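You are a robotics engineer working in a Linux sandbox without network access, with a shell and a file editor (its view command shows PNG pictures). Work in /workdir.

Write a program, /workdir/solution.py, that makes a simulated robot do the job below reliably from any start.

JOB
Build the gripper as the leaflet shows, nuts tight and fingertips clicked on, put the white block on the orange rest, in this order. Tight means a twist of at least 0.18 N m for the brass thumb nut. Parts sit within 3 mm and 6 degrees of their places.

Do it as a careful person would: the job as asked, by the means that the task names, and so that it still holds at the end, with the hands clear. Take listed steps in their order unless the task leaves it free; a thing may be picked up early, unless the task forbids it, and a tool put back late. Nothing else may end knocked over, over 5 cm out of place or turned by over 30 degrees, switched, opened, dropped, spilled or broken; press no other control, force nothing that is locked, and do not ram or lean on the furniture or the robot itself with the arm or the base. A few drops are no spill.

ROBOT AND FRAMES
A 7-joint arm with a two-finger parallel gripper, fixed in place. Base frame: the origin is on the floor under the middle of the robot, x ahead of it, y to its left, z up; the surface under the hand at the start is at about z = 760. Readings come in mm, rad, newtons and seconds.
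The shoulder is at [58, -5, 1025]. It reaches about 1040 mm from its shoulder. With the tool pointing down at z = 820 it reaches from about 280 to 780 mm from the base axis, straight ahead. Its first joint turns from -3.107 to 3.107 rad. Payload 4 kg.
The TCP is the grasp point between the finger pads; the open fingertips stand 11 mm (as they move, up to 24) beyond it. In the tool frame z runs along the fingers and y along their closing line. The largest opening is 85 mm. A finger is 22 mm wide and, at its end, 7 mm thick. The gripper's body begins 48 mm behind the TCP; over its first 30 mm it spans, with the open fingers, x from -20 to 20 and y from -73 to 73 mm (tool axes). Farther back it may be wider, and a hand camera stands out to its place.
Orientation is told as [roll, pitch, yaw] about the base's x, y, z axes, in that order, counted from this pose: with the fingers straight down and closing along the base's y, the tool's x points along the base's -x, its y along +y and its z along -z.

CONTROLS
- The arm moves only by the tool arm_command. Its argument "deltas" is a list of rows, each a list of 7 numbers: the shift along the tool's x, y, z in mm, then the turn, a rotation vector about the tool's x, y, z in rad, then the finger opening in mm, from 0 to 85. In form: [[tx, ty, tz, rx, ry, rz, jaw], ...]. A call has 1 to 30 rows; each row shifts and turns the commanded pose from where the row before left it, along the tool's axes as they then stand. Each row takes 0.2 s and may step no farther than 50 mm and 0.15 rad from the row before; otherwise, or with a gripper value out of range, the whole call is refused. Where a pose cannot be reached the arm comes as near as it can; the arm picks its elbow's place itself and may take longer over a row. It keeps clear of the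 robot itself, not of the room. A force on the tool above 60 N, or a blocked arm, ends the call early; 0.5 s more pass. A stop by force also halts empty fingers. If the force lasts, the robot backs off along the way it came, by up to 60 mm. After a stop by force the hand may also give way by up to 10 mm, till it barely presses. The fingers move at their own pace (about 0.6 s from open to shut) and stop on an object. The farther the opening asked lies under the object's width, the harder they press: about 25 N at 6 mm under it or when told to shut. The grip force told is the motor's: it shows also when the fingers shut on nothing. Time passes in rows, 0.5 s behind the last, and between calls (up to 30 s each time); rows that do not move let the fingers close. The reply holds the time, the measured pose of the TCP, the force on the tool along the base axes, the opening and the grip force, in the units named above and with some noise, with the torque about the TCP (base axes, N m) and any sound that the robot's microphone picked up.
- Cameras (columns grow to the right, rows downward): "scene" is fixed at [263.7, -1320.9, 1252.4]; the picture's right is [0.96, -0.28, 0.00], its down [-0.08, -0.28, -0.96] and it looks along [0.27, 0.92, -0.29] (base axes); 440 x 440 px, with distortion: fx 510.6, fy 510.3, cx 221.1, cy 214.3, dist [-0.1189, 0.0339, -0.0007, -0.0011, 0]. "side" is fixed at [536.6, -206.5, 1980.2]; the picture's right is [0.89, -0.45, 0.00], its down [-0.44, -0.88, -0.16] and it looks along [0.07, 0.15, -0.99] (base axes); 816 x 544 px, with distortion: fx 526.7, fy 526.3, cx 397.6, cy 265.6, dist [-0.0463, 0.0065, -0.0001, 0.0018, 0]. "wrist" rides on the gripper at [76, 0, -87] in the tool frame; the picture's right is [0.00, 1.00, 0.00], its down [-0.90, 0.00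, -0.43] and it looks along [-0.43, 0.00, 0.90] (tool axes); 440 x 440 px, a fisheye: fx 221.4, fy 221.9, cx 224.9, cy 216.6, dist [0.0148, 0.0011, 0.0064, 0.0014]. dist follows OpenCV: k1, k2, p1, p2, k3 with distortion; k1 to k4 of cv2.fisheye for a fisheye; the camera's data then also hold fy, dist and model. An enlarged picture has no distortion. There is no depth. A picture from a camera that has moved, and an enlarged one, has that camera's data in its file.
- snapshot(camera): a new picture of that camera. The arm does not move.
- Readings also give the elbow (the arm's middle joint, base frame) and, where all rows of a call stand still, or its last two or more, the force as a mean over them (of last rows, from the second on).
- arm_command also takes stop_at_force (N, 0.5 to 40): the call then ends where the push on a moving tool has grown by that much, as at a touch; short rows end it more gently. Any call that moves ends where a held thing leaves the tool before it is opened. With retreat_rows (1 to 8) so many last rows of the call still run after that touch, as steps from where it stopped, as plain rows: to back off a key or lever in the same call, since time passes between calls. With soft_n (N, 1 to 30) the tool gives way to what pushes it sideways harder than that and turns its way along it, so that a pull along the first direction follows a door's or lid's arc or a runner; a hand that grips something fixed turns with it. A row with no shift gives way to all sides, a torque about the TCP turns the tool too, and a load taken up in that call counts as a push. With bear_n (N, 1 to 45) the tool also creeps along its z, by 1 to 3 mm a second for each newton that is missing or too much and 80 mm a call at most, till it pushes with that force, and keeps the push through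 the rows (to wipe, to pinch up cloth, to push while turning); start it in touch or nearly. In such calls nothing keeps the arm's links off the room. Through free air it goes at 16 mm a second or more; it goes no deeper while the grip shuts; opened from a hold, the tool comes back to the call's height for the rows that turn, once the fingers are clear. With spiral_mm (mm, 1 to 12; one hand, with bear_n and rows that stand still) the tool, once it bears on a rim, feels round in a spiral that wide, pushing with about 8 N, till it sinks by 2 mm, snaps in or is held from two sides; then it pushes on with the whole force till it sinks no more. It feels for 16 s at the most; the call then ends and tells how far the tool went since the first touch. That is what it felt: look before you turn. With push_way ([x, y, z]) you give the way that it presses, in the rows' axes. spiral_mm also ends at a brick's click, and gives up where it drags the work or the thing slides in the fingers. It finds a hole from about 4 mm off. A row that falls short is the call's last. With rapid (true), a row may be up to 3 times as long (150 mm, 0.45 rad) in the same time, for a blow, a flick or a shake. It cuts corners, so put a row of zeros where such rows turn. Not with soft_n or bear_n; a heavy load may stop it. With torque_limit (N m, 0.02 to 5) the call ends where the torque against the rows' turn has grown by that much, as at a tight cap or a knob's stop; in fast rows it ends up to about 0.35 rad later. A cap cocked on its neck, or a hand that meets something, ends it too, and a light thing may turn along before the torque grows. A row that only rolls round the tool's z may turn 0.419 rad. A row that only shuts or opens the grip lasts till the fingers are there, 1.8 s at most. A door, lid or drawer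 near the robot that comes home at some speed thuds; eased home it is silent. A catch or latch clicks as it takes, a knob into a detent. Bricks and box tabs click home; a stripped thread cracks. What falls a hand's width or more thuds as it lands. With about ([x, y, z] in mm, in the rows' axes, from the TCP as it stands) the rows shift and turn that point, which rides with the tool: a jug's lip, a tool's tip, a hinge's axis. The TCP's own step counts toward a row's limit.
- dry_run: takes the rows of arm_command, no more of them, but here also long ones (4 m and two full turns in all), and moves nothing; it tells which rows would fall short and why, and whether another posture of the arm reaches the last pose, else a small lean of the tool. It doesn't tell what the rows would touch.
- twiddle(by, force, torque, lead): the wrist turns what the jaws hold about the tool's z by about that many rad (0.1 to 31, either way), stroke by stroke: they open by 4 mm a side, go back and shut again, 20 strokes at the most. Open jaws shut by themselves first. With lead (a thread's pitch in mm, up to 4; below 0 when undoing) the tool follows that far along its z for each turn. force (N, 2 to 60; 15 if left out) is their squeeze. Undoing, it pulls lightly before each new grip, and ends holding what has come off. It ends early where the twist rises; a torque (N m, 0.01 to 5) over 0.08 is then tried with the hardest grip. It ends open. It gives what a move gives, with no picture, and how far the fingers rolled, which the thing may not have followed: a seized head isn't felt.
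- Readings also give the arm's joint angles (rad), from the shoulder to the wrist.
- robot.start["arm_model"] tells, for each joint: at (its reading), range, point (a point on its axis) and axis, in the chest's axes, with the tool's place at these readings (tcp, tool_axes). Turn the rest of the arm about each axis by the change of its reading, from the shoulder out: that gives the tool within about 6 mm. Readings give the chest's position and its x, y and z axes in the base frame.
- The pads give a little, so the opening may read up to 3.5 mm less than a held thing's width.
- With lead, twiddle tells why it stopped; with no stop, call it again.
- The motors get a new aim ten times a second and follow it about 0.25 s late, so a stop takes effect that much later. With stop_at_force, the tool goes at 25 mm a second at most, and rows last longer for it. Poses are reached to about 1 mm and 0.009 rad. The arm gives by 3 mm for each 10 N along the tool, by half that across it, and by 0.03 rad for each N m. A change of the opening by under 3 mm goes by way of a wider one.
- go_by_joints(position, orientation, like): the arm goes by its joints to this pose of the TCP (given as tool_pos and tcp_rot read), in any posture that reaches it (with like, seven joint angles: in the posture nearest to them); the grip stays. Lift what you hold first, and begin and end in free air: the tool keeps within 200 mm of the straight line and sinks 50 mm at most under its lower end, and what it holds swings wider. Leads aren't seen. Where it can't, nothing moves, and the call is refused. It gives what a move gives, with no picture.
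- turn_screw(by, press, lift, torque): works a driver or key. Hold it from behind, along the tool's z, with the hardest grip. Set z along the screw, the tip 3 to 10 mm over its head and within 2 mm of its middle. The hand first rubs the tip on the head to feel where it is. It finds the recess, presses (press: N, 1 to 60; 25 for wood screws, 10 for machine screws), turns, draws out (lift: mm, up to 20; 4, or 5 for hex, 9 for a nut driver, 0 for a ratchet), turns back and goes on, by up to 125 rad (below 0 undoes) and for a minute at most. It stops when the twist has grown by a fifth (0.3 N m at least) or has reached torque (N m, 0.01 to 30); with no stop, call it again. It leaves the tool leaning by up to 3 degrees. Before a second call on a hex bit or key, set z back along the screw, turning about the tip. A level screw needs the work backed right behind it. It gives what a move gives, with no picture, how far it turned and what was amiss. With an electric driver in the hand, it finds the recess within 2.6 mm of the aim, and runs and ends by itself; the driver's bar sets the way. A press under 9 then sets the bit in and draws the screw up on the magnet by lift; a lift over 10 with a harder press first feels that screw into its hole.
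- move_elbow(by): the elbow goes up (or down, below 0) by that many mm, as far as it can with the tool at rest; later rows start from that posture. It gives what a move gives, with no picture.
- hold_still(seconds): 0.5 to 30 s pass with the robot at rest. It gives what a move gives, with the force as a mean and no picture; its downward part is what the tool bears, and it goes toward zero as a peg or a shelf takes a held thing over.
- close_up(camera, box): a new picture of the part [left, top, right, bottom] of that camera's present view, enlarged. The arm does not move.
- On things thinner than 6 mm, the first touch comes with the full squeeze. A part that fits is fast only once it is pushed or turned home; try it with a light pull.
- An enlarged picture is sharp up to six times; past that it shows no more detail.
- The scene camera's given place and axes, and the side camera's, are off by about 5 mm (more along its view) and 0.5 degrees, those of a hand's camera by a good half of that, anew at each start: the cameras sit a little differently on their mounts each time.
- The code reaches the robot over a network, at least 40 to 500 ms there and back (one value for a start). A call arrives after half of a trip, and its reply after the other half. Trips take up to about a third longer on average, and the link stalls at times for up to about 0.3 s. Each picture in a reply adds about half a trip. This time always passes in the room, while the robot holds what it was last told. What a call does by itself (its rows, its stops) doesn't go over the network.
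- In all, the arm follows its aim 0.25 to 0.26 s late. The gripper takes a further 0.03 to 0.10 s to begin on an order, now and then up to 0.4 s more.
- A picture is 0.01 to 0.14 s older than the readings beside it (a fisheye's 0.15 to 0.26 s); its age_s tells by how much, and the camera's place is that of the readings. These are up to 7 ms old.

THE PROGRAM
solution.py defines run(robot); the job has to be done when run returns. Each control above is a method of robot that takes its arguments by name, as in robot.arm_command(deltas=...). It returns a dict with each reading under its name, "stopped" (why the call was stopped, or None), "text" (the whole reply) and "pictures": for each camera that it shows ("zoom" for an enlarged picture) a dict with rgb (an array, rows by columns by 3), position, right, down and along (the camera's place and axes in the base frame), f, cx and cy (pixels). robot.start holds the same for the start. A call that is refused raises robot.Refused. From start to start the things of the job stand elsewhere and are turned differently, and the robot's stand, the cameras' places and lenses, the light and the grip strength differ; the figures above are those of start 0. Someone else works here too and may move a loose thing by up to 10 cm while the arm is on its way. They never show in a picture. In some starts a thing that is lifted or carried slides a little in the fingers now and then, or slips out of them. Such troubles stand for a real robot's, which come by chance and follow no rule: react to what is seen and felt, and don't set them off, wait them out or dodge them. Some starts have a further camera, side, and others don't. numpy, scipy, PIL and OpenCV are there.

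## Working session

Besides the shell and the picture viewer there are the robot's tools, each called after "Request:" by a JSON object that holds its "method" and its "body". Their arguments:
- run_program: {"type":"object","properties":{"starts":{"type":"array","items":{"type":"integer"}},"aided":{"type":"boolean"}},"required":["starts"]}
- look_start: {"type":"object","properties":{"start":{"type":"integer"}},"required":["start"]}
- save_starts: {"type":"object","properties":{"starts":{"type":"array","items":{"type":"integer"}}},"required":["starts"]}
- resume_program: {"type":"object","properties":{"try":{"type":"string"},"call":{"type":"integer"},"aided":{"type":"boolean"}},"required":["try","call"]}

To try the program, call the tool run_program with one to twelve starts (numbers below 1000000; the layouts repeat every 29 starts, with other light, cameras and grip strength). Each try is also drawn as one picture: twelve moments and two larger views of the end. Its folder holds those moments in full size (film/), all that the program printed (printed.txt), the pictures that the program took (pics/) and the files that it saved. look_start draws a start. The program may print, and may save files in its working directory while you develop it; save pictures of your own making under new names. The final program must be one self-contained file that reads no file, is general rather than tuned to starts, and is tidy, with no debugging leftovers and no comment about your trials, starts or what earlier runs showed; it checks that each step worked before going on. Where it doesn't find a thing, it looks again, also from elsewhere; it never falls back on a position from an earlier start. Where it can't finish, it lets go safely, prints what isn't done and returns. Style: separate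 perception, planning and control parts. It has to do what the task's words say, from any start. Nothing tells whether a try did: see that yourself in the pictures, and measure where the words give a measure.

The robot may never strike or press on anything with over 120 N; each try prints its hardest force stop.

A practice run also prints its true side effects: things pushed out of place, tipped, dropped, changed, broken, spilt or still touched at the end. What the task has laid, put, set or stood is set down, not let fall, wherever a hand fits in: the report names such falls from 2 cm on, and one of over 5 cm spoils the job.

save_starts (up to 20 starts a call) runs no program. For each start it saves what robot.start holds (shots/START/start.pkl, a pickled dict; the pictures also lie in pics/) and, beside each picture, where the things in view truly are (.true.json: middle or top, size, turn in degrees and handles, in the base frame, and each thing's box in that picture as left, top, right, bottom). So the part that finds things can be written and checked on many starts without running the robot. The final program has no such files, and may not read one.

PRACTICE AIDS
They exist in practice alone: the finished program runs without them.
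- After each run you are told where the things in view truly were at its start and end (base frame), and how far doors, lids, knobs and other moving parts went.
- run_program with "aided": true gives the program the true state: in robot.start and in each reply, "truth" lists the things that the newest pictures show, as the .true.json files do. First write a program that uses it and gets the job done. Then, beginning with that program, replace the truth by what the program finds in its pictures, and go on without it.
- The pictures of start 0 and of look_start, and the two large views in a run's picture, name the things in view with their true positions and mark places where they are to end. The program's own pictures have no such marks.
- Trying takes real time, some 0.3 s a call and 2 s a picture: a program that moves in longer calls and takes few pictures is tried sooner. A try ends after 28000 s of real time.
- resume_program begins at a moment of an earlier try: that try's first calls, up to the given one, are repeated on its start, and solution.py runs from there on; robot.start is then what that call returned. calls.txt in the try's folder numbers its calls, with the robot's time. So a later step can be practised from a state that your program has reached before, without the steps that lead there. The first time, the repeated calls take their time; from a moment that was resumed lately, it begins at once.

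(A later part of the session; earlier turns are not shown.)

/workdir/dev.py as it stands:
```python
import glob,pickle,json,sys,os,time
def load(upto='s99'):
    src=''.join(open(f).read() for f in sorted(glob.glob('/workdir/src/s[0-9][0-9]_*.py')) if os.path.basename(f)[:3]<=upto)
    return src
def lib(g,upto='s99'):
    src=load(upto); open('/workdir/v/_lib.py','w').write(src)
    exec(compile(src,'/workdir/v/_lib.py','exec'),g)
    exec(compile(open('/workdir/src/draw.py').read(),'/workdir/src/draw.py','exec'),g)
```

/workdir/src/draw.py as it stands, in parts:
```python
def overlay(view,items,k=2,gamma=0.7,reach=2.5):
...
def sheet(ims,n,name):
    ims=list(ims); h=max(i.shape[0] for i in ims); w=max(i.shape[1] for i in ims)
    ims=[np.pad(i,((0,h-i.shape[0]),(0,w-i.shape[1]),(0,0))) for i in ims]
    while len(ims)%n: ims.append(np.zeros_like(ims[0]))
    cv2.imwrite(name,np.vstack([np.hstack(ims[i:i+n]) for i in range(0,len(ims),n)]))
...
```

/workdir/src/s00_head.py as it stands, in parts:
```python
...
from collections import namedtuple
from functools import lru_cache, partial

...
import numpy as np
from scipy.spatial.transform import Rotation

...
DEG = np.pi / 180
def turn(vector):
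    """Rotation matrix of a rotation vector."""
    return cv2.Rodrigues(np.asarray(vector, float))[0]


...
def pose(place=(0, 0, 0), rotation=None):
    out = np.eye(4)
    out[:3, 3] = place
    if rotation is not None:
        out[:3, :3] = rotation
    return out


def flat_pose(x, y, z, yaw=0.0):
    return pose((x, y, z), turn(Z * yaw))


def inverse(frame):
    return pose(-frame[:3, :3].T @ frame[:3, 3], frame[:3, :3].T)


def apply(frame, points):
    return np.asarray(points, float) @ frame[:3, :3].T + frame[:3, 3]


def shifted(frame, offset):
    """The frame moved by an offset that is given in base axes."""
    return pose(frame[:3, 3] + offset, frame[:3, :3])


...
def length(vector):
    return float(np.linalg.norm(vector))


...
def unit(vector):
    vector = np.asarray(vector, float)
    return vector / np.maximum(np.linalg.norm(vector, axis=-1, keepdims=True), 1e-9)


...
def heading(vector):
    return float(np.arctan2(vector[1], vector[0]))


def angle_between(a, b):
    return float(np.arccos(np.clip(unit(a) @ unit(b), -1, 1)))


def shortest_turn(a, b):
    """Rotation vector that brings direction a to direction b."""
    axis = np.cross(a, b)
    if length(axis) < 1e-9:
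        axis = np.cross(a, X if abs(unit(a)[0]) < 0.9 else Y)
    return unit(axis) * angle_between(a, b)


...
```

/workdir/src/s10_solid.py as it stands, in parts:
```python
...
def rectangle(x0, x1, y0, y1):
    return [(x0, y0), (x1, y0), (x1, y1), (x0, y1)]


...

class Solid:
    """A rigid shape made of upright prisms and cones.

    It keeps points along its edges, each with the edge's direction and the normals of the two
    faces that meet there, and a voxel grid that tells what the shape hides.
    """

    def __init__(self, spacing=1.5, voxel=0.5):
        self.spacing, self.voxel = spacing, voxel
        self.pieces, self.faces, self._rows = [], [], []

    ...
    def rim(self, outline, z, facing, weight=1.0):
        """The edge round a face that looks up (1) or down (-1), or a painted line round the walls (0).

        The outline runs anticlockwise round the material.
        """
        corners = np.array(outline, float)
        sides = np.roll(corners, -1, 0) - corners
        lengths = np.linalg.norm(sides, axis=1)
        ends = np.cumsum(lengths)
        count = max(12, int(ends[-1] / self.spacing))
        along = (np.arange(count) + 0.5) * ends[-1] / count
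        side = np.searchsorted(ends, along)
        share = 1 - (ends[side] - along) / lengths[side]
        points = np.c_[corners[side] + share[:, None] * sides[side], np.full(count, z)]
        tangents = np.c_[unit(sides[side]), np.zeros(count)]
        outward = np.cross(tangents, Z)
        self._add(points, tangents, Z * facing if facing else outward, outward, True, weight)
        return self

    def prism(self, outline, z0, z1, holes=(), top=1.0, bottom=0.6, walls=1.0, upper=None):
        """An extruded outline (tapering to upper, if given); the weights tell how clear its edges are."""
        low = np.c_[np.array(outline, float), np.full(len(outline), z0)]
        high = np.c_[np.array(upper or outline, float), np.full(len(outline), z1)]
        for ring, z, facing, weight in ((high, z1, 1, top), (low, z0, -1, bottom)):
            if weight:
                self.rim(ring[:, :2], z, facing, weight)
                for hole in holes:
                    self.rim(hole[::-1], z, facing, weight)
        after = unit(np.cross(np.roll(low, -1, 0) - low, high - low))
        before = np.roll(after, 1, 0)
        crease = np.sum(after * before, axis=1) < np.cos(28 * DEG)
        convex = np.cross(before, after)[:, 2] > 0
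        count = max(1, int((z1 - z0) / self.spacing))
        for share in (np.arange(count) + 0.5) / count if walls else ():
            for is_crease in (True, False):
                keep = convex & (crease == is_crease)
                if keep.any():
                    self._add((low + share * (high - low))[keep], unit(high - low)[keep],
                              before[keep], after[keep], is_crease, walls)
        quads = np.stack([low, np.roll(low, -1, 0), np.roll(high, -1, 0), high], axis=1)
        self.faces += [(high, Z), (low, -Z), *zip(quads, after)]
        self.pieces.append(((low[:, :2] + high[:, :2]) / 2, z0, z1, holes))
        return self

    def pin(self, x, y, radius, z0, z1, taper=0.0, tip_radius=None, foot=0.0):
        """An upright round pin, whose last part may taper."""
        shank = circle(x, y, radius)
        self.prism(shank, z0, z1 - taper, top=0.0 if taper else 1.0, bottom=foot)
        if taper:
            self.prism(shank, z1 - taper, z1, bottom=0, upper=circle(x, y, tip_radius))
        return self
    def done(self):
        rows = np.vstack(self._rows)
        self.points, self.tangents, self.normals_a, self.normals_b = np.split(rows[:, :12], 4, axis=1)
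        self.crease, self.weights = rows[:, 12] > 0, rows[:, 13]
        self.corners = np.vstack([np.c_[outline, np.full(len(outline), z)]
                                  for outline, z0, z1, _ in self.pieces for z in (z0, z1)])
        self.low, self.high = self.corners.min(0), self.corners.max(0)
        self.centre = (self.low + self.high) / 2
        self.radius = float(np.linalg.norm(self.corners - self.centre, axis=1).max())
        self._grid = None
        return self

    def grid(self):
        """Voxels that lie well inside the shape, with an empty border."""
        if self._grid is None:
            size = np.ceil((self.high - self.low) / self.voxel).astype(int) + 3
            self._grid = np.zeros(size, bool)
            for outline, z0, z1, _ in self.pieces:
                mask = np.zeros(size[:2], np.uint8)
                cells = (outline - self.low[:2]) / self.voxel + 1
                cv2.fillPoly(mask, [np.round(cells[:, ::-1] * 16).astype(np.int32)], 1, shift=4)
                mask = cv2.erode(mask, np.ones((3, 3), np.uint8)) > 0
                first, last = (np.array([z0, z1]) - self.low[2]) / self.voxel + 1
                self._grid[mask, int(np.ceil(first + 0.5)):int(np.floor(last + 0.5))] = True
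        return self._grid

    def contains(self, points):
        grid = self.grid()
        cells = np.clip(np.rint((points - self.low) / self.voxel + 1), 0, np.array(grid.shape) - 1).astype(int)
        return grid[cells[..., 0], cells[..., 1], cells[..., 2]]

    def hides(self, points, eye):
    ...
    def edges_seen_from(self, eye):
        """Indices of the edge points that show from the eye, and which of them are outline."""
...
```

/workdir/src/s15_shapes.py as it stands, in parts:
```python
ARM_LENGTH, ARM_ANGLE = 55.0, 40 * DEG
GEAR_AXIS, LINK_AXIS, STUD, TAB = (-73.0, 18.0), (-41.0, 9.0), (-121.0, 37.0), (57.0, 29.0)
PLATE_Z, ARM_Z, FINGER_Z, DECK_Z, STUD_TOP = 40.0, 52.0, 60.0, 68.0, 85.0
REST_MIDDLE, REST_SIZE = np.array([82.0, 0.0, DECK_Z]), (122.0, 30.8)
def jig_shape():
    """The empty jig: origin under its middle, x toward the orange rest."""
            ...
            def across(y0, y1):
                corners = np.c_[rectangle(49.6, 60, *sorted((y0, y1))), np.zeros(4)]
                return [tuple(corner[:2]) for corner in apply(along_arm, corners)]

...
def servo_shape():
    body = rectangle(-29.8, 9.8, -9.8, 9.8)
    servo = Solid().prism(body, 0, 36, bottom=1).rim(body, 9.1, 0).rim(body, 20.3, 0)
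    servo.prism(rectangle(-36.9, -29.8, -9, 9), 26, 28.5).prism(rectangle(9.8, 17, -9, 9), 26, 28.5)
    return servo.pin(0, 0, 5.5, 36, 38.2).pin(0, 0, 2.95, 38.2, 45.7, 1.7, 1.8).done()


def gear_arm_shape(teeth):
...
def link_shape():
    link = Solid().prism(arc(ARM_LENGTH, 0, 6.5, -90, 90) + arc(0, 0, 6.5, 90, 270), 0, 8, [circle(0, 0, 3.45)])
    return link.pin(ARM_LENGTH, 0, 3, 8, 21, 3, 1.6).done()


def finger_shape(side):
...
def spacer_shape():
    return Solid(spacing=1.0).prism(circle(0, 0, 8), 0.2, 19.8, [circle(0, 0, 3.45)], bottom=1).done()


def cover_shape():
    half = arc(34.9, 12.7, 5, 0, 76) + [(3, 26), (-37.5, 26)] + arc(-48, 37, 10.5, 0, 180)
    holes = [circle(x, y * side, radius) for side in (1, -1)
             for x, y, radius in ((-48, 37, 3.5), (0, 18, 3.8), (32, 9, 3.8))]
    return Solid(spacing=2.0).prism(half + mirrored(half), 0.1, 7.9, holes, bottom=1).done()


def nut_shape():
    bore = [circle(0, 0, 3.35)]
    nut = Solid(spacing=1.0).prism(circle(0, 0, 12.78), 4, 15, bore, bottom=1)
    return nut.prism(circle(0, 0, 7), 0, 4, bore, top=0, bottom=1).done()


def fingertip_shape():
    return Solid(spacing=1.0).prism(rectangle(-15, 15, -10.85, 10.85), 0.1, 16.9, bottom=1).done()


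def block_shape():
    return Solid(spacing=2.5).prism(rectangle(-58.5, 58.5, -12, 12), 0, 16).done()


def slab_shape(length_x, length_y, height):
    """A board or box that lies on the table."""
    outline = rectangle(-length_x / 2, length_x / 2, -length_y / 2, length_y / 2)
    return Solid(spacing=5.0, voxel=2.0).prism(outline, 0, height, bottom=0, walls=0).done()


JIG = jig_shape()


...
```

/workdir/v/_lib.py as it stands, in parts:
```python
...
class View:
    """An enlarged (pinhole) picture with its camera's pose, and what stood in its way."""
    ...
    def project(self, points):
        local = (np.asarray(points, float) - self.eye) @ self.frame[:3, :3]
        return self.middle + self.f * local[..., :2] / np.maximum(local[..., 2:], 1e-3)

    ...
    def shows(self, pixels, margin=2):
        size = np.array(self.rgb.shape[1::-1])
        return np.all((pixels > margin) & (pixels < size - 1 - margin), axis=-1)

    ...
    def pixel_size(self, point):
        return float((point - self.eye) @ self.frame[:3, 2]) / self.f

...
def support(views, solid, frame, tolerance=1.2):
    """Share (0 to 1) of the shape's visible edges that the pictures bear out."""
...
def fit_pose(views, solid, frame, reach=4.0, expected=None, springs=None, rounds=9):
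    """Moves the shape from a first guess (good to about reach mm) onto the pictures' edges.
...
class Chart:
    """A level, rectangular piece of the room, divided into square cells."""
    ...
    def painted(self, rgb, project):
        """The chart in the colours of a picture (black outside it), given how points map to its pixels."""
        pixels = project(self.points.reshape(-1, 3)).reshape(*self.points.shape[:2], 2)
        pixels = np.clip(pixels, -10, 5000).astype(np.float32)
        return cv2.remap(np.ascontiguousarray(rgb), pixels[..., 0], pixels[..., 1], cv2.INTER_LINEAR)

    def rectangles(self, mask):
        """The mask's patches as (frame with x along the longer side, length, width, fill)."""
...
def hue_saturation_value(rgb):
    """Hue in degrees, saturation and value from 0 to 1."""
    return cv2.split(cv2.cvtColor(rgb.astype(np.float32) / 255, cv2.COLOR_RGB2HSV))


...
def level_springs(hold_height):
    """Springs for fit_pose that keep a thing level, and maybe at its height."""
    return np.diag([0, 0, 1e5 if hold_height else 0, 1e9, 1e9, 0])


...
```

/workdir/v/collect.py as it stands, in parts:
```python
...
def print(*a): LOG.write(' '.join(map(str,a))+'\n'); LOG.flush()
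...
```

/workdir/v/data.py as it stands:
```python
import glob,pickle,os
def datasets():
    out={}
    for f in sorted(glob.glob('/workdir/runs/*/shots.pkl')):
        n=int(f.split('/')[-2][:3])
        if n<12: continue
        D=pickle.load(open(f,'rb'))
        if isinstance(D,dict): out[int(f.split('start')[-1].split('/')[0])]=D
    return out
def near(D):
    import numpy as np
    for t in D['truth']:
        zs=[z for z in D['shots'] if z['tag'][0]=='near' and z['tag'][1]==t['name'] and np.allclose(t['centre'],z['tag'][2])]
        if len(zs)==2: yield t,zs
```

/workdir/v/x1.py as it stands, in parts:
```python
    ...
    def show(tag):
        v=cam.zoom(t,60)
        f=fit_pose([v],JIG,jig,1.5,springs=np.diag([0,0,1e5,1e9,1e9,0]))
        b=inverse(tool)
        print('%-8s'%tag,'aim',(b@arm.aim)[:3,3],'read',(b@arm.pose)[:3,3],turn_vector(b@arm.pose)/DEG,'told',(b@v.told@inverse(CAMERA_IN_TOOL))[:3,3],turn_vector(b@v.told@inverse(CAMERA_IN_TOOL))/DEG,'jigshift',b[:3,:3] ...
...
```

View /workdir/v/a.png

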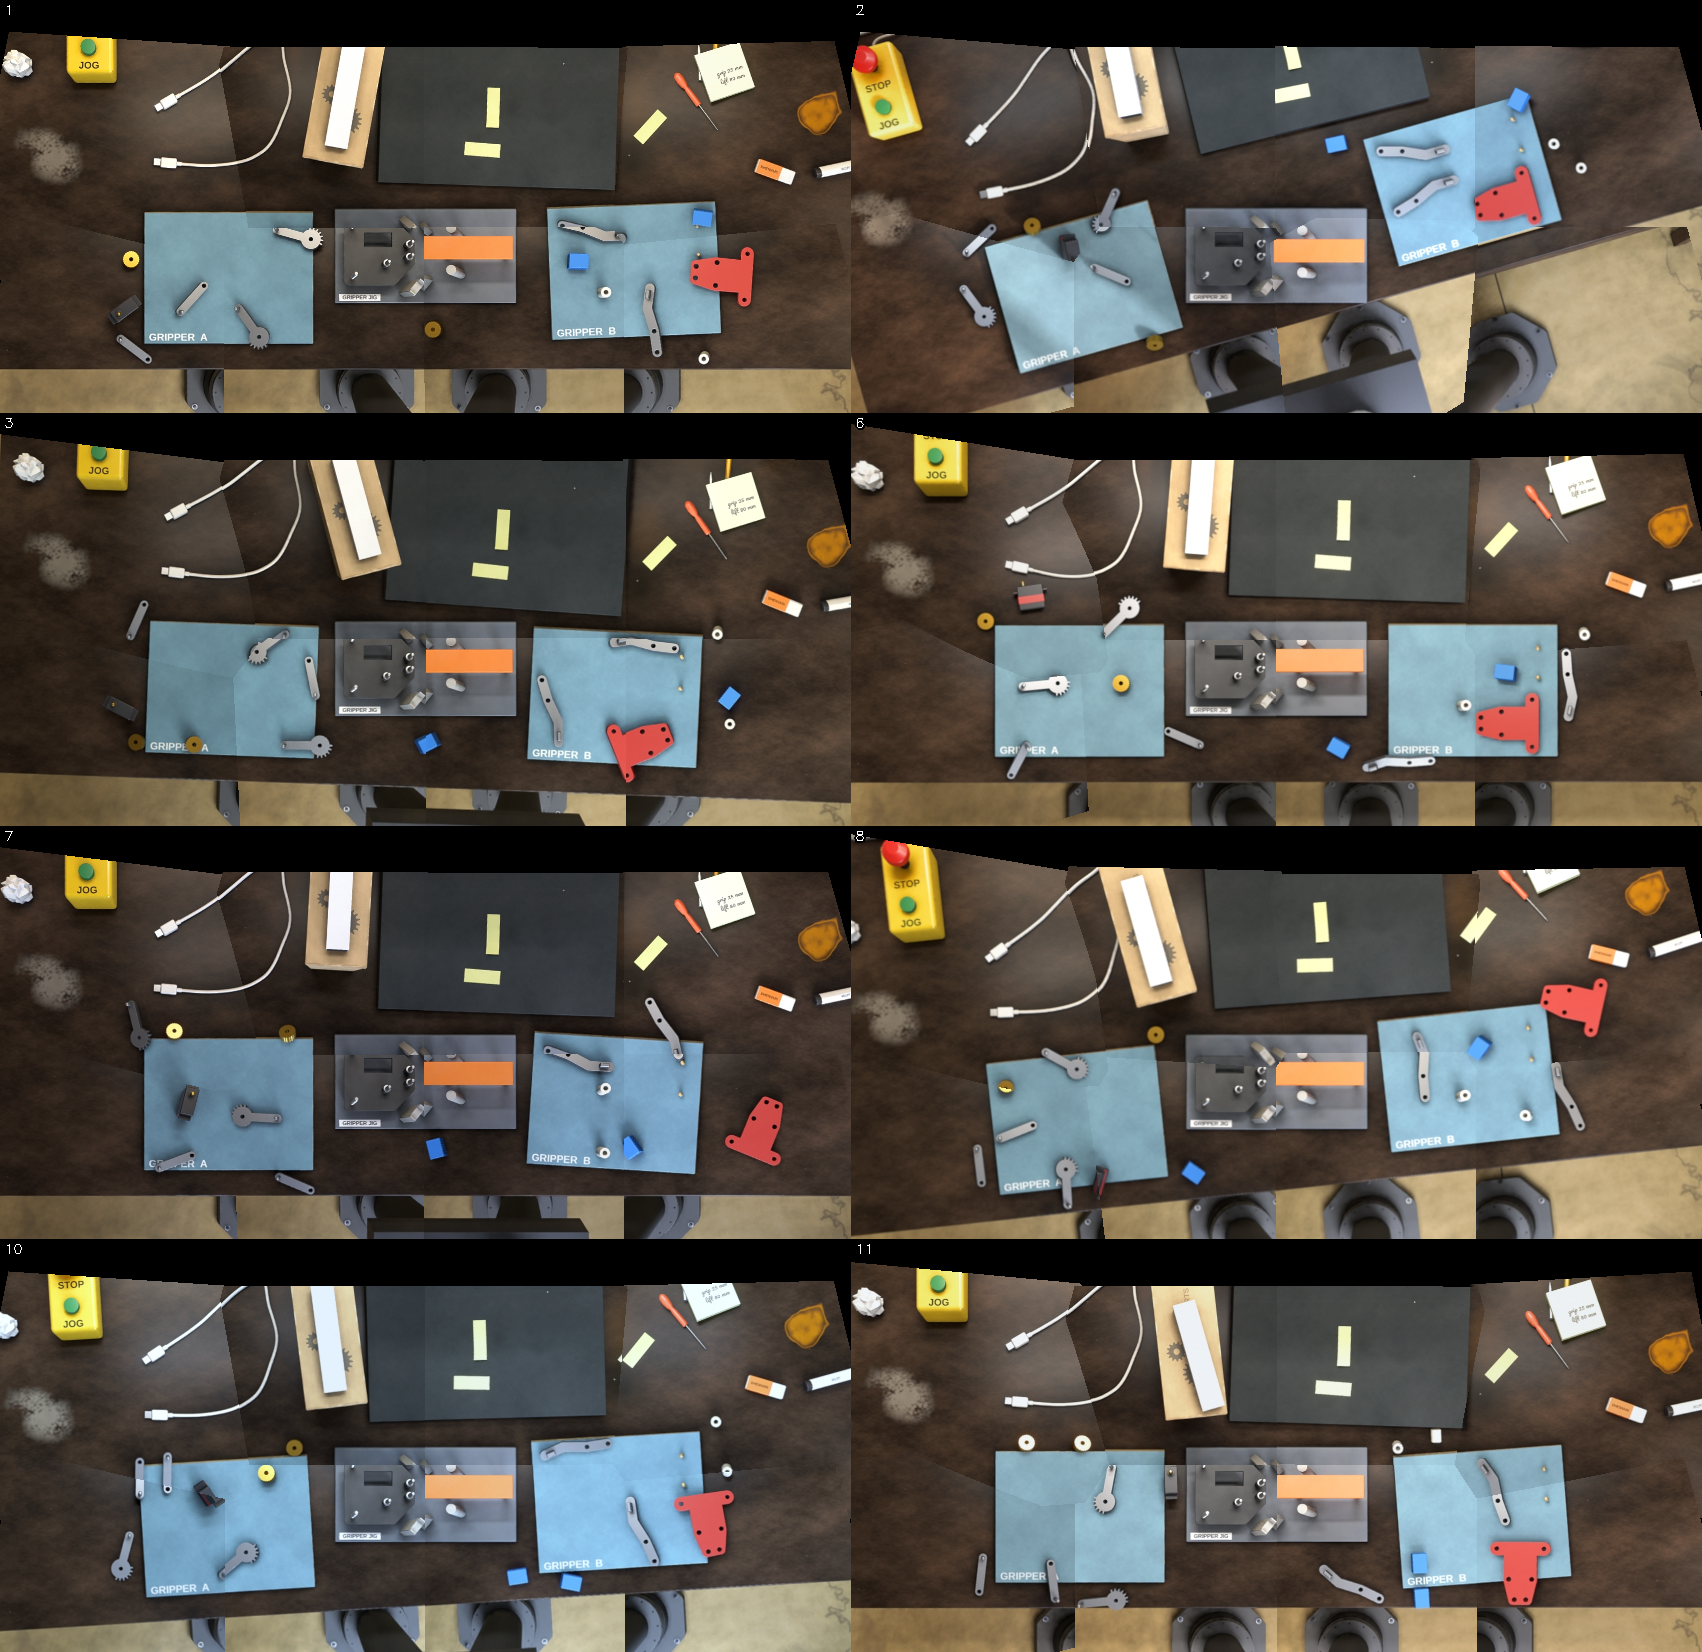

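```bash
cd /workdir; python - <<'EOF'
import re
p='src/s10_solid.py'; s=open(p).read()
s=s.replace("self.pieces, self.faces, self._rows = [], [], []","self.pieces, self._rows = [], []")
s=s.replace("""        quads = np.stack([low, np.roll(low, -1, 0), np.roll(high, -1, 0), high], axis=1)
        self.faces += [(high, Z), (low, -Z), *zip(quads, after)]
""","")
s=s.replace('''class Solid:
''','''def spread_along(outline, spacing):
    """Evenly spread points on a closed outline, and the outline's direction at each."""
    corners = np.array(outline, float)
    sides = np.roll(corners, -1, 0) - corners
    lengths = np.linalg.norm(sides, axis=1)
    ends = np.cumsum(lengths)
    count = max(12, int(ends[-1] / spacing))
    along = (np.arange(count) + 0.5) * ends[-1] / count
    side = np.searchsorted(ends, along)
    share = 1 - (ends[side] - along) / lengths[side]
    return corners[side] + share[:, None] * sides[side], unit(sides[side])


def at_height(flat_points, z):
    return np.c_[np.asarray(flat_points, float), np.full(len(flat_points), z)]


class Solid:
''')
a=s.index("        corners = np.array(outline, float)\n        sides = np.roll(corners, -1, 0) - corners\n        lengths = np.linalg.norm(sides, axis=1)\n        ends = np.cumsum(lengths)\n        count = max(12, int(ends[-1] / self.spacing))")
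b=s.index("        outward = np.cross(tangents, Z)")
s=s[:a]+"        places, directions = spread_along(outline, self.spacing)\n        points, tangents = at_height(places, z), at_height(directions, 0)\n"+s[b:]
s=s.replace("""        low = np.c_[np.array(outline, float), np.full(len(outline), z0)]
        high = np.c_[np.array(upper or outline, float), np.full(len(outline), z1)]
""","""        low, high = at_height(outline, z0), at_height(upper or outline, z1)
""")
s=s.replace("self.pieces.append(((low[:, :2] + high[:, :2]) / 2, z0, z1, holes))","self.pieces.append(((low[:, :2] + high[:, :2]) / 2, z0, z1))")
s=s.replace("""        self.corners = np.vstack([np.c_[outline, np.full(len(outline), z)]
                                  for outline, z0, z1, _ in self.pieces for z in (z0, z1)])
""","""        self.corners = np.vstack([at_height(outline, z) for outline, z0, z1 in self.pieces for z in (z0, z1)])
""")
s=s.replace("""        self._grid = None
        return self

    def grid(self):
        \"\"\"Voxels that lie well inside the shape, with an empty border.\"\"\"
        if self._grid is None:
            size = np.ceil((self.high - self.low) / self.voxel).astype(int) + 3
            self._grid = np.zeros(size, bool)
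            for outline, z0, z1, _ in self.pieces:
                mask = np.zeros(size[:2], np.uint8)
                cells = (outline - self.low[:2]) / self.voxel + 1
                cv2.fillPoly(mask, [np.round(cells[:, ::-1] * 16).astype(np.int32)], 1, shift=4)
                mask = cv2.erode(mask, np.ones((3, 3), np.uint8)) > 0
                first, last = (np.array([z0, z1]) - self.low[2]) / self.voxel + 1
                self._grid[mask, int(np.ceil(first + 0.5)):int(np.floor(last + 0.5))] = True
        return self._grid

    def contains(self, points):
        grid = self.grid()
        cells = np.clip(np.rint((points - self.low) / self.voxel + 1), 0, np.array(grid.shape) - 1).astype(int)
        return grid[cells[..., 0], cells[..., 1], cells[..., 2]]
""","""        return self

    def _inside(self, outline):
        \"\"\"The columns of the voxel grid that stand well inside an outline.\"\"\"
        mask = np.zeros(np.ceil((self.high - self.low)[:2] / self.voxel).astype(int) + 3, np.uint8)
        cells = (outline - self.low[:2]) / self.voxel + 1
        cv2.fillPoly(mask, [np.round(cells[:, ::-1] * 16).astype(np.int32)], 1, shift=4)
        return cv2.erode(mask, np.ones((3, 3), np.uint8)) > 0

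    @cached_property
    def grid(self):
        \"\"\"Voxels that lie well inside the shape, with an empty border.\"\"\"
        grid = np.zeros(np.ceil((self.high - self.low) / self.voxel).astype(int) + 3, bool)
        for outline, z0, z1 in self.pieces:
            first, last = (np.array([z0, z1]) - self.low[2]) / self.voxel + 1
            grid[self._inside(outline), int(np.ceil(first + 0.5)):int(np.floor(last + 0.5))] = True
        return grid

    @cached_property
    def skin(self):
        \"\"\"Points all over the shape's surface.\"\"\"
        patches, every = [], int(round(3 / self.voxel))
        for outline, z0, z1 in self.pieces:
            ring = np.vstack([spread_along(outline, self.spacing)[0], outline[:8]])
            patches += [at_height(ring, z) for z in np.linspace(z0, z1, int((z1 - z0) / 4) + 2)]
            face = (np.argwhere(self._inside(outline)[::every, ::every]) * every - 1) * self.voxel + self.low[:2]
            patches += [at_height(face, z0), at_height(face, z1)]
        return np.vstack(patches)

    def contains(self, points):
        cells = np.clip(np.rint((points - self.low) / self.voxel + 1), 0, np.array(self.grid.shape) - 1).astype(int)
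        return self.grid[cells[..., 0], cells[..., 1], cells[..., 2]]
""")
open(p,'w').write(s)
p='src/s00_head.py'; s=open(p).read()
s=s.replace("from functools import lru_cache, partial","from functools import cached_property, lru_cache, partial")
open(p,'w').write(s)
p='src/s15_shapes.py'; s=open(p).read()
s=s.replace("corners = np.c_[rectangle(49.6, 60, *sorted((y0, y1))), np.zeros(4)]","corners = at_height(rectangle(49.6, 60, *sorted((y0, y1))), 0)")
s=s.replace('''JIG = jig_shape()
''','''class Kind:
    """A sort of part: its shape, its colour, and the turns about its middle that leave it the same."""

    def __init__(self, name, solid, colour, spins=1, flips=False):
        self.name, self.solid, self.colour, self.is_round = name, solid, colour, spins > 2
        self.twins = np.array([turn(Z * 2 * np.pi * spin / spins) @ turn(X * np.pi * flip)
                               for flip in range(1 + flips) for spin in range(spins)])

    def twin_frames(self, frame):
        centre = self.solid.centre
        return [frame @ pose(centre - twin @ centre, twin) for twin in self.twins]


JIG, MAT = jig_shape(), slab_shape(270, 210, 10)
SERVO = Kind("servo", servo_shape(), "dark")
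DRIVEN_ARM = Kind("gear arm with seven teeth", gear_arm_shape(range(170, 291, 20)), "grey")
IDLE_ARM = Kind("gear arm with six teeth", gear_arm_shape(range(80, 181, 20)), "grey")
LINK = Kind("link", link_shape(), "grey")
LEFT_FINGER = Kind("left finger", finger_shape(1), "grey")
RIGHT_FINGER = Kind("right finger", finger_shape(-1), "grey")
SPACER = Kind("spacer", spacer_shape(), "white", spins=24, flips=True)
COVER = Kind("cover", cover_shape(), "red", flips=True)
NUT = Kind("thumb nut", nut_shape(), "brass", spins=24)
FINGERTIP = Kind("fingertip", fingertip_shape(), "blue", spins=2)
BLOCK = Kind("white block", block_shape(), "white", spins=2, flips=True)

# The job in its order: each part with its place in the jig's frame.
Step = namedtuple("Step", "kind seat")
STEPS = [Step(SERVO, flat_pose(*GEAR_AXIS, 14)),
         Step(DRIVEN_ARM, flat_pose(*GEAR_AXIS, ARM_Z, ARM_ANGLE)),
         Step(IDLE_ARM, flat_pose(GEAR_AXIS[0], -GEAR_AXIS[1], ARM_Z, -ARM_ANGLE)),
         *(Step(LINK, flat_pose(LINK_AXIS[0], side * LINK_AXIS[1], ARM_Z, side * ARM_ANGLE)) for side in (1, -1)),
         Step(LEFT_FINGER, flat_pose(*KNUCKLE, FINGER_Z)),
         Step(RIGHT_FINGER, flat_pose(KNUCKLE[0], -KNUCKLE[1], FINGER_Z)),
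         *(Step(SPACER, flat_pose(STUD[0], side * STUD[1], PLATE_Z)) for side in (1, -1)),
         Step(COVER, flat_pose(GEAR_AXIS[0], 0, FINGER_Z)),
         *(Step(NUT, flat_pose(STUD[0], side * STUD[1], DECK_Z)) for side in (1, -1)),
         *(Step(FINGERTIP, flat_pose(TAB[0], side * TAB[1], DECK_Z)) for side in (1, -1)),
         Step(BLOCK, pose(REST_MIDDLE))]
KINDS = list(dict.fromkeys(step.kind for step in STEPS))
''')
s=s.replace("PLATE_Z, ARM_Z, FINGER_Z","KNUCKLE = (GEAR_AXIS[0] + ARM_LENGTH * np.cos(ARM_ANGLE), GEAR_AXIS[1] + ARM_LENGTH * np.sin(ARM_ANGLE))\nPLATE_Z, ARM_Z, FINGER_Z",1)
open(p,'w').write(s)
EOF
cat > src/s30_find.py <<'EOF'


# ======================================================================================
# Perception: finding the loose parts
# ======================================================================================

EDGE_BINS, TEMPLATE_POINTS = 12, 48
Sighting = namedtuple("Sighting", "kind frame support evidence")


class Ground:
    """The table, and the boards and boxes that lie on it as (solid, frame)."""

    def __init__(self, table_z):
        self.table_z, self.slabs = table_z, []

    def height(self, points, margin=0.0):
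        heights = np.full(np.shape(points)[:-1], self.table_z)
        for solid, frame in self.slabs:
            over = np.all(np.abs(apply(inverse(frame), points)[..., :2]) < solid.high[:2] + margin, axis=-1)
            heights = np.where(over, np.maximum(heights, frame[2, 3] + solid.high[2]), heights)
        return heights

    def gap(self, points, margin=0.0):
        return float(np.min(points[:, 2] - self.height(points, margin)))


def sphere_points(count):
    z = 1 - 2 * (np.arange(count) + 0.5) / count
    around = np.arange(count) * np.pi * (3 - np.sqrt(5))
    return np.c_[np.sqrt(1 - z * z) * np.cos(around), np.sqrt(1 - z * z) * np.sin(around), z]


VIEW_DIRECTIONS = sphere_points(240)


@lru_cache(maxsize=None)
def template_points(solid):
    """For each of the view directions, a fixed number of the edge points that show from there."""
    table = []
    for direction in VIEW_DIRECTIONS:
        index, outline = solid.edges_seen_from(solid.centre + 300 * direction)
        weight = np.cumsum(solid.weights[index] * np.where(outline, 1.0, 0.6))
        table.append(index[np.searchsorted(weight, (np.arange(TEMPLATE_POINTS) + 0.5) / TEMPLATE_POINTS * weight[-1])])
    return np.array(table)


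@lru_cache(maxsize=None)
def attitudes(kind, spacing_degrees):
    """The rotations in which a part may lie, with the height of its middle over its lowest point."""
    solid, ups = kind.solid, []
    depth = solid.centre - solid.corners
    for up in np.vstack([Z, Y, -Y, X, -X, -Z, sphere_points(1500)]):
        is_new = not ups or np.max(kind.twins @ up @ np.transpose(ups)) < np.cos(spacing_degrees * DEG)
        if is_new and np.max(depth @ up) < np.max(depth[:, 2]) + 12:
            ups.append(up)
    yaws = np.linspace(0, 2 * np.pi, 4 * int(max(0.3 * solid.radius, 5)), endpoint=False)
    rotations = np.array([turn(Z * yaw) @ turn(shortest_turn(up, Z)) for up in ups for yaw in yaws])
    return rotations, np.max(rotations[:, 2] @ depth.T, axis=1)


def turn_apart(kind, a, b):
    """The angle between two rotations of a part, given its symmetry."""
    return np.arccos(np.clip((np.max(np.einsum("ij,kij->k", a.T @ b, kind.twins)) - 1) / 2, -1, 1))


class Scan:
    """A picture laid flat on a level chart, for finding parts by their colours and outlines."""

    BORDER = 90

    def __init__(self, view, middle, half):
        self.view, self.chart = view, Chart(pose(middle), half, half, 1.0)
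        self.known = view.shows(view.project(self.chart.points), 1)
        smooth = cv2.GaussianBlur(view.rgb, (0, 0), max(0.3, 0.4 / view.pixel_size(middle)))
        self.rgb = self.chart.painted(smooth, view.project)

    def flattened(self, points):
        """The chart's cells in which points show."""
        eye = self.view.eye
        return self.chart.cells(eye + (points - eye) * (self.chart.frame[2, 3] - eye[2]) / (points - eye)[..., 2:])

    @cached_property
    def responses(self):
        """For each direction, how clear an edge across it runs through or near each cell."""
        smooth = cv2.GaussianBlur(self.rgb.astype(np.float32), (0, 0), 0.7)
        by_x, by_y = cv2.Sobel(smooth, -1, 1, 0, scale=0.125), cv2.Sobel(smooth, -1, 0, 1, scale=0.125)
        xx, yy, xy = (by_x * by_x).mean(2), (by_y * by_y).mean(2), (by_x * by_y).mean(2)
        contrast = np.maximum(np.sqrt(xx + yy) - 0.5, 0) / (cv2.blur(smooth.mean(2), (5, 5)) + 40)
        contrast *= cv2.erode(self.known.astype(np.uint8), np.ones((7, 7), np.uint8))
        peak = contrast / np.maximum(cv2.dilate(contrast, np.ones((3, 3), np.uint8)), 1e-6)
        strength, doubled = peak ** 2 * contrast / (contrast + 0.02), np.arctan2(2 * xy, xx - yy)
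        layers = []
        for angle in np.arange(EDGE_BINS) * 2 * np.pi / EDGE_BINS:
            layer = strength * np.maximum(np.cos(doubled - angle), 0) ** 2
            layers.append(sum(cv2.dilate(layer, cv2.getStructuringElement(cv2.MORPH_ELLIPSE, (size, size)))
                              for size in (3, 5, 7)) / 3)
        border = (0, 0), (self.BORDER, self.BORDER), (self.BORDER, self.BORDER)
        return np.pad((255 * np.array(layers)).astype(np.uint8), border)

    @cached_property
    def colours(self):
        """For each colour of parts, the cells where the middle of such a part could show."""
        hue, saturation, value = hue_saturation_value(self.rgb)
        filled = np.where(self.known[..., None], self.rgb, np.median(self.rgb[self.known], axis=0).astype(np.uint8))
        usual = cv2.medianBlur(filled, 71).astype(int)
        odd = np.abs(filled - usual).max(2) > 10 + 0.1 * usual.max(2)
        pale, red = odd & (saturation < 0.3), ((hue < 11) | (hue > 340)) & (saturation > 0.35) & (value > 0.3)
        brass = odd & (hue > 30) & (hue < 70) & (saturation > 0.45) & (value > 0.28)

        def patches(mask, least_width, margin):
            discs = [cv2.getStructuringElement(cv2.MORPH_ELLIPSE, (size, size))
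                     for size in (least_width, least_width + 2 * margin)]
            return cv2.dilate(cv2.erode(mask.astype(np.uint8), discs[0]), discs[1]) > 0

        return {"grey": patches(pale & (value > 0.2), 7, 1),
                "white": patches(pale & (value > 0.55), 4, 3),
                "brass": patches(brass | (odd & (value > 0.9) & (hue < 90)), 6, 3),
                "blue": patches(odd & (hue > 195) & (hue < 235) & (saturation > 0.42), 9, 0),
                "red": patches(red, 29, -6),
                "dark": patches(pale & (value < 0.55), 11, 2) | patches(red | brass, 3, 16) & ~patches(red | brass, 15, 4)}

    def search(self, kind, cells, floor_z, spacing_degrees, keep):
        """The best distinct poses of a part whose middle shows in one of the cells, as (score, frame)."""
        solid, eye = kind.solid, self.view.eye
        rotations, heights = attitudes(kind, spacing_degrees)

        def middles(cell, z):
            ray = self.chart.places(cell) - eye
            return eye + ray * (np.asarray(z)[..., None] - eye[2]) / ray[2]

        centres = middles(cells.mean(0), floor_z + heights)
        facing = np.einsum("nji,nj->ni", rotations, eye - centres) @ VIEW_DIRECTIONS.T
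        index = template_points(solid)[np.argmax(facing, axis=1)]
        points = centres[:, None] + (solid.points[index] - solid.centre) @ rotations.transpose(0, 2, 1)
        flat = self.flattened(points)
        along = self.flattened(points + solid.tangents[index] @ rotations.transpose(0, 2, 1)) - flat
        bins = np.rint(np.arctan2(-along[..., 0], along[..., 1]) * EDGE_BINS / np.pi).astype(np.int32) % EDGE_BINS
        offsets = np.clip(np.rint(flat - cells.mean(0)), -self.BORDER, self.BORDER).astype(np.int32) + self.BORDER
        rows, columns = self.responses.shape[1:]
        places = (bins * rows + offsets[..., 1]) * columns + offsets[..., 0]
        scores = np.zeros((len(rotations), len(cells)), np.uint16)
        for place in places.T:
            scores += self.responses.ravel()[place[:, None] + cells[:, 1] * columns + cells[:, 0]]
        found = []
        for best in np.argsort(scores.max(1))[::-1][:40 * keep]:
            rotation, cell = rotations[best], np.argmax(scores[best])
            if all(turn_apart(kind, rotation, other[:3, :3]) > 1.4 * spacing_degrees * DEG for _, other in found):
                place = middles(cells[cell], floor_z + heights[best]) - rotation @ solid.centre
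                found.append((scores[best, cell] / (255 * TEMPLATE_POINTS), pose(place, rotation)))
                if len(found) == keep:
                    break
        return found


def middle_of(kind, frame):
    return apply(frame, kind.solid.centre)


def judged(views, kind, frame):
    """A sighting with its evidence: the length of edge that the pictures bear out beyond chance."""
    seen = np.mean([kind.solid.weights[kind.solid.edges_seen_from(apply(inverse(frame), view.eye))[0]].sum()
                    for view in views])
    share = support(views, kind.solid, frame)
    return Sighting(kind, frame, share, (share - 0.22) * seen * kind.solid.spacing)


def fit_on_ground(view, kind, frame, ground):
    """A part's pose from one picture: how far away it is follows from its lying on the ground."""
    for reach, rounds in ((4.0, 5), (2.5, 4)):
        ray = middle_of(kind, frame) - view.eye
        drop = np.clip(ground.gap(apply(frame, kind.solid.corners), -2), -12, 12)
        frame = shifted(frame, -ray * drop / ray[2])
        frame = fit_pose([view], kind.solid, frame, reach, springs=np.diag([0, 0, 10, 0, 0, 0]), rounds=rounds)
    return frame


def overlap(a, b):
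    """Whether two sightings claim the same room, and so cannot both be true."""
    if length(middle_of(a.kind, a.frame) - middle_of(b.kind, b.frame)) > a.kind.solid.radius + b.kind.solid.radius:
        return False
    small, large = sorted((a, b), key=lambda sighting: sighting.kind.solid.radius)
    points = [apply(sighting.frame, sighting.kind.solid.skin)[:, :2] for sighting in (small, large)]
    return np.mean(cKDTree(points[1]).query(points[0][::5])[0] < 2.5) > 0.4


def distinct(sightings):
    kept = []
    for sighting in sorted(sightings, key=lambda sighting: -sighting.evidence):
        if not any(overlap(sighting, other) for other in kept):
            kept.append(sighting)
    return kept


def find_parts(scan, kinds, ground, allowed):
    """Sightings of loose parts in one wide picture, among the allowed cells of its scan."""
    sightings = []
    for kind in kinds:
        cells = np.argwhere((scan.colours[kind.colour] & scan.known & allowed)[::3, ::3])[:, ::-1] * 3
        groups, guesses = cells[:, 0] // 45 * 100 + cells[:, 1] // 45, []
        for group in np.unique(groups):
            some = cells[groups == group]
            floor_z = min(ground.height(scan.chart.places(some)).mean(), ground.table_z + 10)
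            guesses += scan.search(kind, some, floor_z, 28, keep=2)
        tried = []
        for score, frame in sorted(guesses, key=lambda guess: -guess[0]):
            rivals = [other for other, place in tried if length(place - middle_of(kind, frame)) < kind.solid.radius]
            if score > 0.36 and len(rivals) < 3 and score > 0.85 * max(rivals, default=0):
                tried.append((score, middle_of(kind, frame)))
                sighting = judged([scan.view], kind, fit_on_ground(scan.view, kind, frame, ground))
                if sighting.support > 0.28:
                    sightings.append(sighting)
    return distinct(sightings)


def find_mats(views, jig):
    """The blue mats beside the jig, as (solid, frame)."""
    chart = Chart(jig @ pose(Z * MAT.high[2]), 700, 350, 3.0)
    blue = np.zeros(chart.points.shape[:2], bool)
    for view in views:
        hue, saturation, value = hue_saturation_value(chart.painted(view.rgb, view.project))
        blue |= (hue > 180) & (hue < 216) & (saturation > 0.14) & (value > 0.35)
    blue &= np.abs(apply(inverse(jig), chart.points)[..., 0]) > JIG.high[0] + 6
    blue = cv2.morphologyEx(blue.astype(np.uint8), cv2.MORPH_OPEN, np.ones((13, 13), np.uint8))
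    mats = []
    for frame, long_side, short_side, _ in chart.rectangles(blue):
        if long_side * short_side > 0.6 * 4 * MAT.high[0] * MAT.high[1]:
            mats.append((MAT, fit_pose(views, MAT, frame @ pose(-Z * MAT.high[2]), 12, springs=level_springs(True))))
    return mats
EOF
sed -i 's/^from scipy.spatial.transform import Rotation/from scipy.spatial import cKDTree\nfrom scipy.spatial.transform import Rotation/' src/s00_head.py
cat >> v/data.py <<'EOF'
NAMES={'servo':'gripper servo','gear arm with seven teeth':'gear arm','gear arm with six teeth':'gear arm','link':'finger link','left finger':'gripper finger','right finger':'gripper finger','spacer':'nylon spacer','cover':'gear cover','thumb nut':'brass thumb nut','fingertip':'fingertip','white block':'white block'}
EOF
cat > v/b1.py <<'EOF'
import dev; from dev import *; dev.lib(globals())
sys.path.insert(0,'v'); from data import *
np.set_printoptions(precision=1,suppress=True,linewidth=200)
cv2.setNumThreads(1)
DS=datasets()
for k in KINDS: print(k.name,len(attitudes(k,28)[0]),len(attitudes(k,16)[0]),len(k.solid.skin),end='; ')
print()
for s in map(int,sys.argv[1:]):
    D=DS[s]; jig=D['jig']; zs=[z for z in D['shots'] if z['tag']=='tile']; tiles=[View(z,D['mount']) for z in zs]
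    t0=time.time()
    g=Ground(jig[2,3]); g.slabs=find_mats(tiles,jig)
    print('start',s,[((inverse(jig)@f)[:2,3],round(heading((inverse(jig)@f)[:3,0])/DEG,1),round(support(tiles,m,f),2)) for m,f in g.slabs])
    al=[];ims=[]
    for v in tiles:
        r=v.ray(np.array(v.rgb.shape[1::-1])/2); mid=v.eye+r*(jig[2,3]+12-v.eye[2])/r[2]
        sc=Scan(v,mid,250)
        loc=apply(inverse(jig),sc.chart.points)
        allowed=~((np.abs(loc[...,0])<146)&(np.abs(loc[...,1])<76))
        f=find_parts(sc,[k for k in KINDS if k is not BLOCK],g,allowed); al+=f
        ims.append(overlay(v,[(x.kind.solid,x.frame) for x in f],1))
    sheet([ims[i] for i in (2,3,4,5,1,0,7,6)],4,'v/t%d.png'%s)
    al=distinct(al); T=[t for t in D['truth'] if 'block' not in t['name']]; used=set()
    for x in al:
        c=middle_of(x.kind,x.frame); d=[length(c-t['centre']) for t in T]; i=int(np.argmin(d)); t=T[i]
        ok=d[i]<12 and NAMES[x.kind.name]==t['name']
        if ok: used.add(i)
        tilt=angle_between(x.frame[:3,2],Z)/DEG
        if not ok or d[i]>5 or abs(tilt-t['tilt'])>15 or x.support<0.4: print('   ','ok ' if ok else 'BAD',x.kind.name,'sup %.2f ev %.0f'%(x.support,x.evidence),'at',apply(inverse(jig),c),'tilt %.0f'%tilt,'| %s d %.1f tilt %d'%(t['name'],d[i],t['tilt']) if d[i]<40 else '')
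    for i,t in enumerate(T):
        if i not in used: print('    MISSED',t['name'],apply(inverse(jig),t['centre']),t['tilt'])
    print('    time %.0f'%(time.time()-t0))
EOF
./py v/b1.py 17 7
```

```text
servo 1512 4536 1456; gear arm with seven teeth 816 2544 1064; gear arm with six teeth 816 2544 1050; link 1120 2960 732; left finger 1088 2720 1073; right finger 1088 2720 1061; spacer 80 120 390; cover 76 228 1742; thumb nut 140 220 639; fingertip 552 1680 782; white block 288 576 1320; 
start 17 [(array([321.9, -29.9]), 2.3, np.float64(0.88)), (array([-307.4,  -55.3]), 2.2, np.float64(0.86))]
    BAD left finger sup 0.73 ev 208 at [377.8  79.3  19. ] tilt 75 
    BAD left finger sup 0.70 ev 196 at [455.5  -1.1  24.7] tilt 88 | fingertip d 29.6 tilt 90
    BAD left finger sup 0.70 ev 196 at [313.4  68.7  23.7] tilt 111 
    BAD right finger sup 0.69 ev 195 at [-172.6  -12.    29.2] tilt 93 
    BAD left finger sup 0.68 ev 191 at [-74.7 -75.   20.4] tilt 90 
    BAD right finger sup 0.67 ev 188 at [ -1.3 -75.   19.8] tilt 90 
    BAD right finger sup 0.67 ev 188 at [-442.2    0.3   25.6] tilt 95 
    BAD left finger sup 0.66 ev 186 at [185.2  14.8  19.9] tilt 87 | nylon spacer d 37.8 tilt 90
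    BAD left finger sup 0.68 ev 185 at [-133.9  218.2   19.6] tilt 86 
    BAD gear arm with seven teeth sup 0.78 ev 178 at [-147.5  -17.9   17.3] tilt 92 
    BAD left finger sup 0.64 ev 173 at [-366.3   44.1   18.4] tilt 107 
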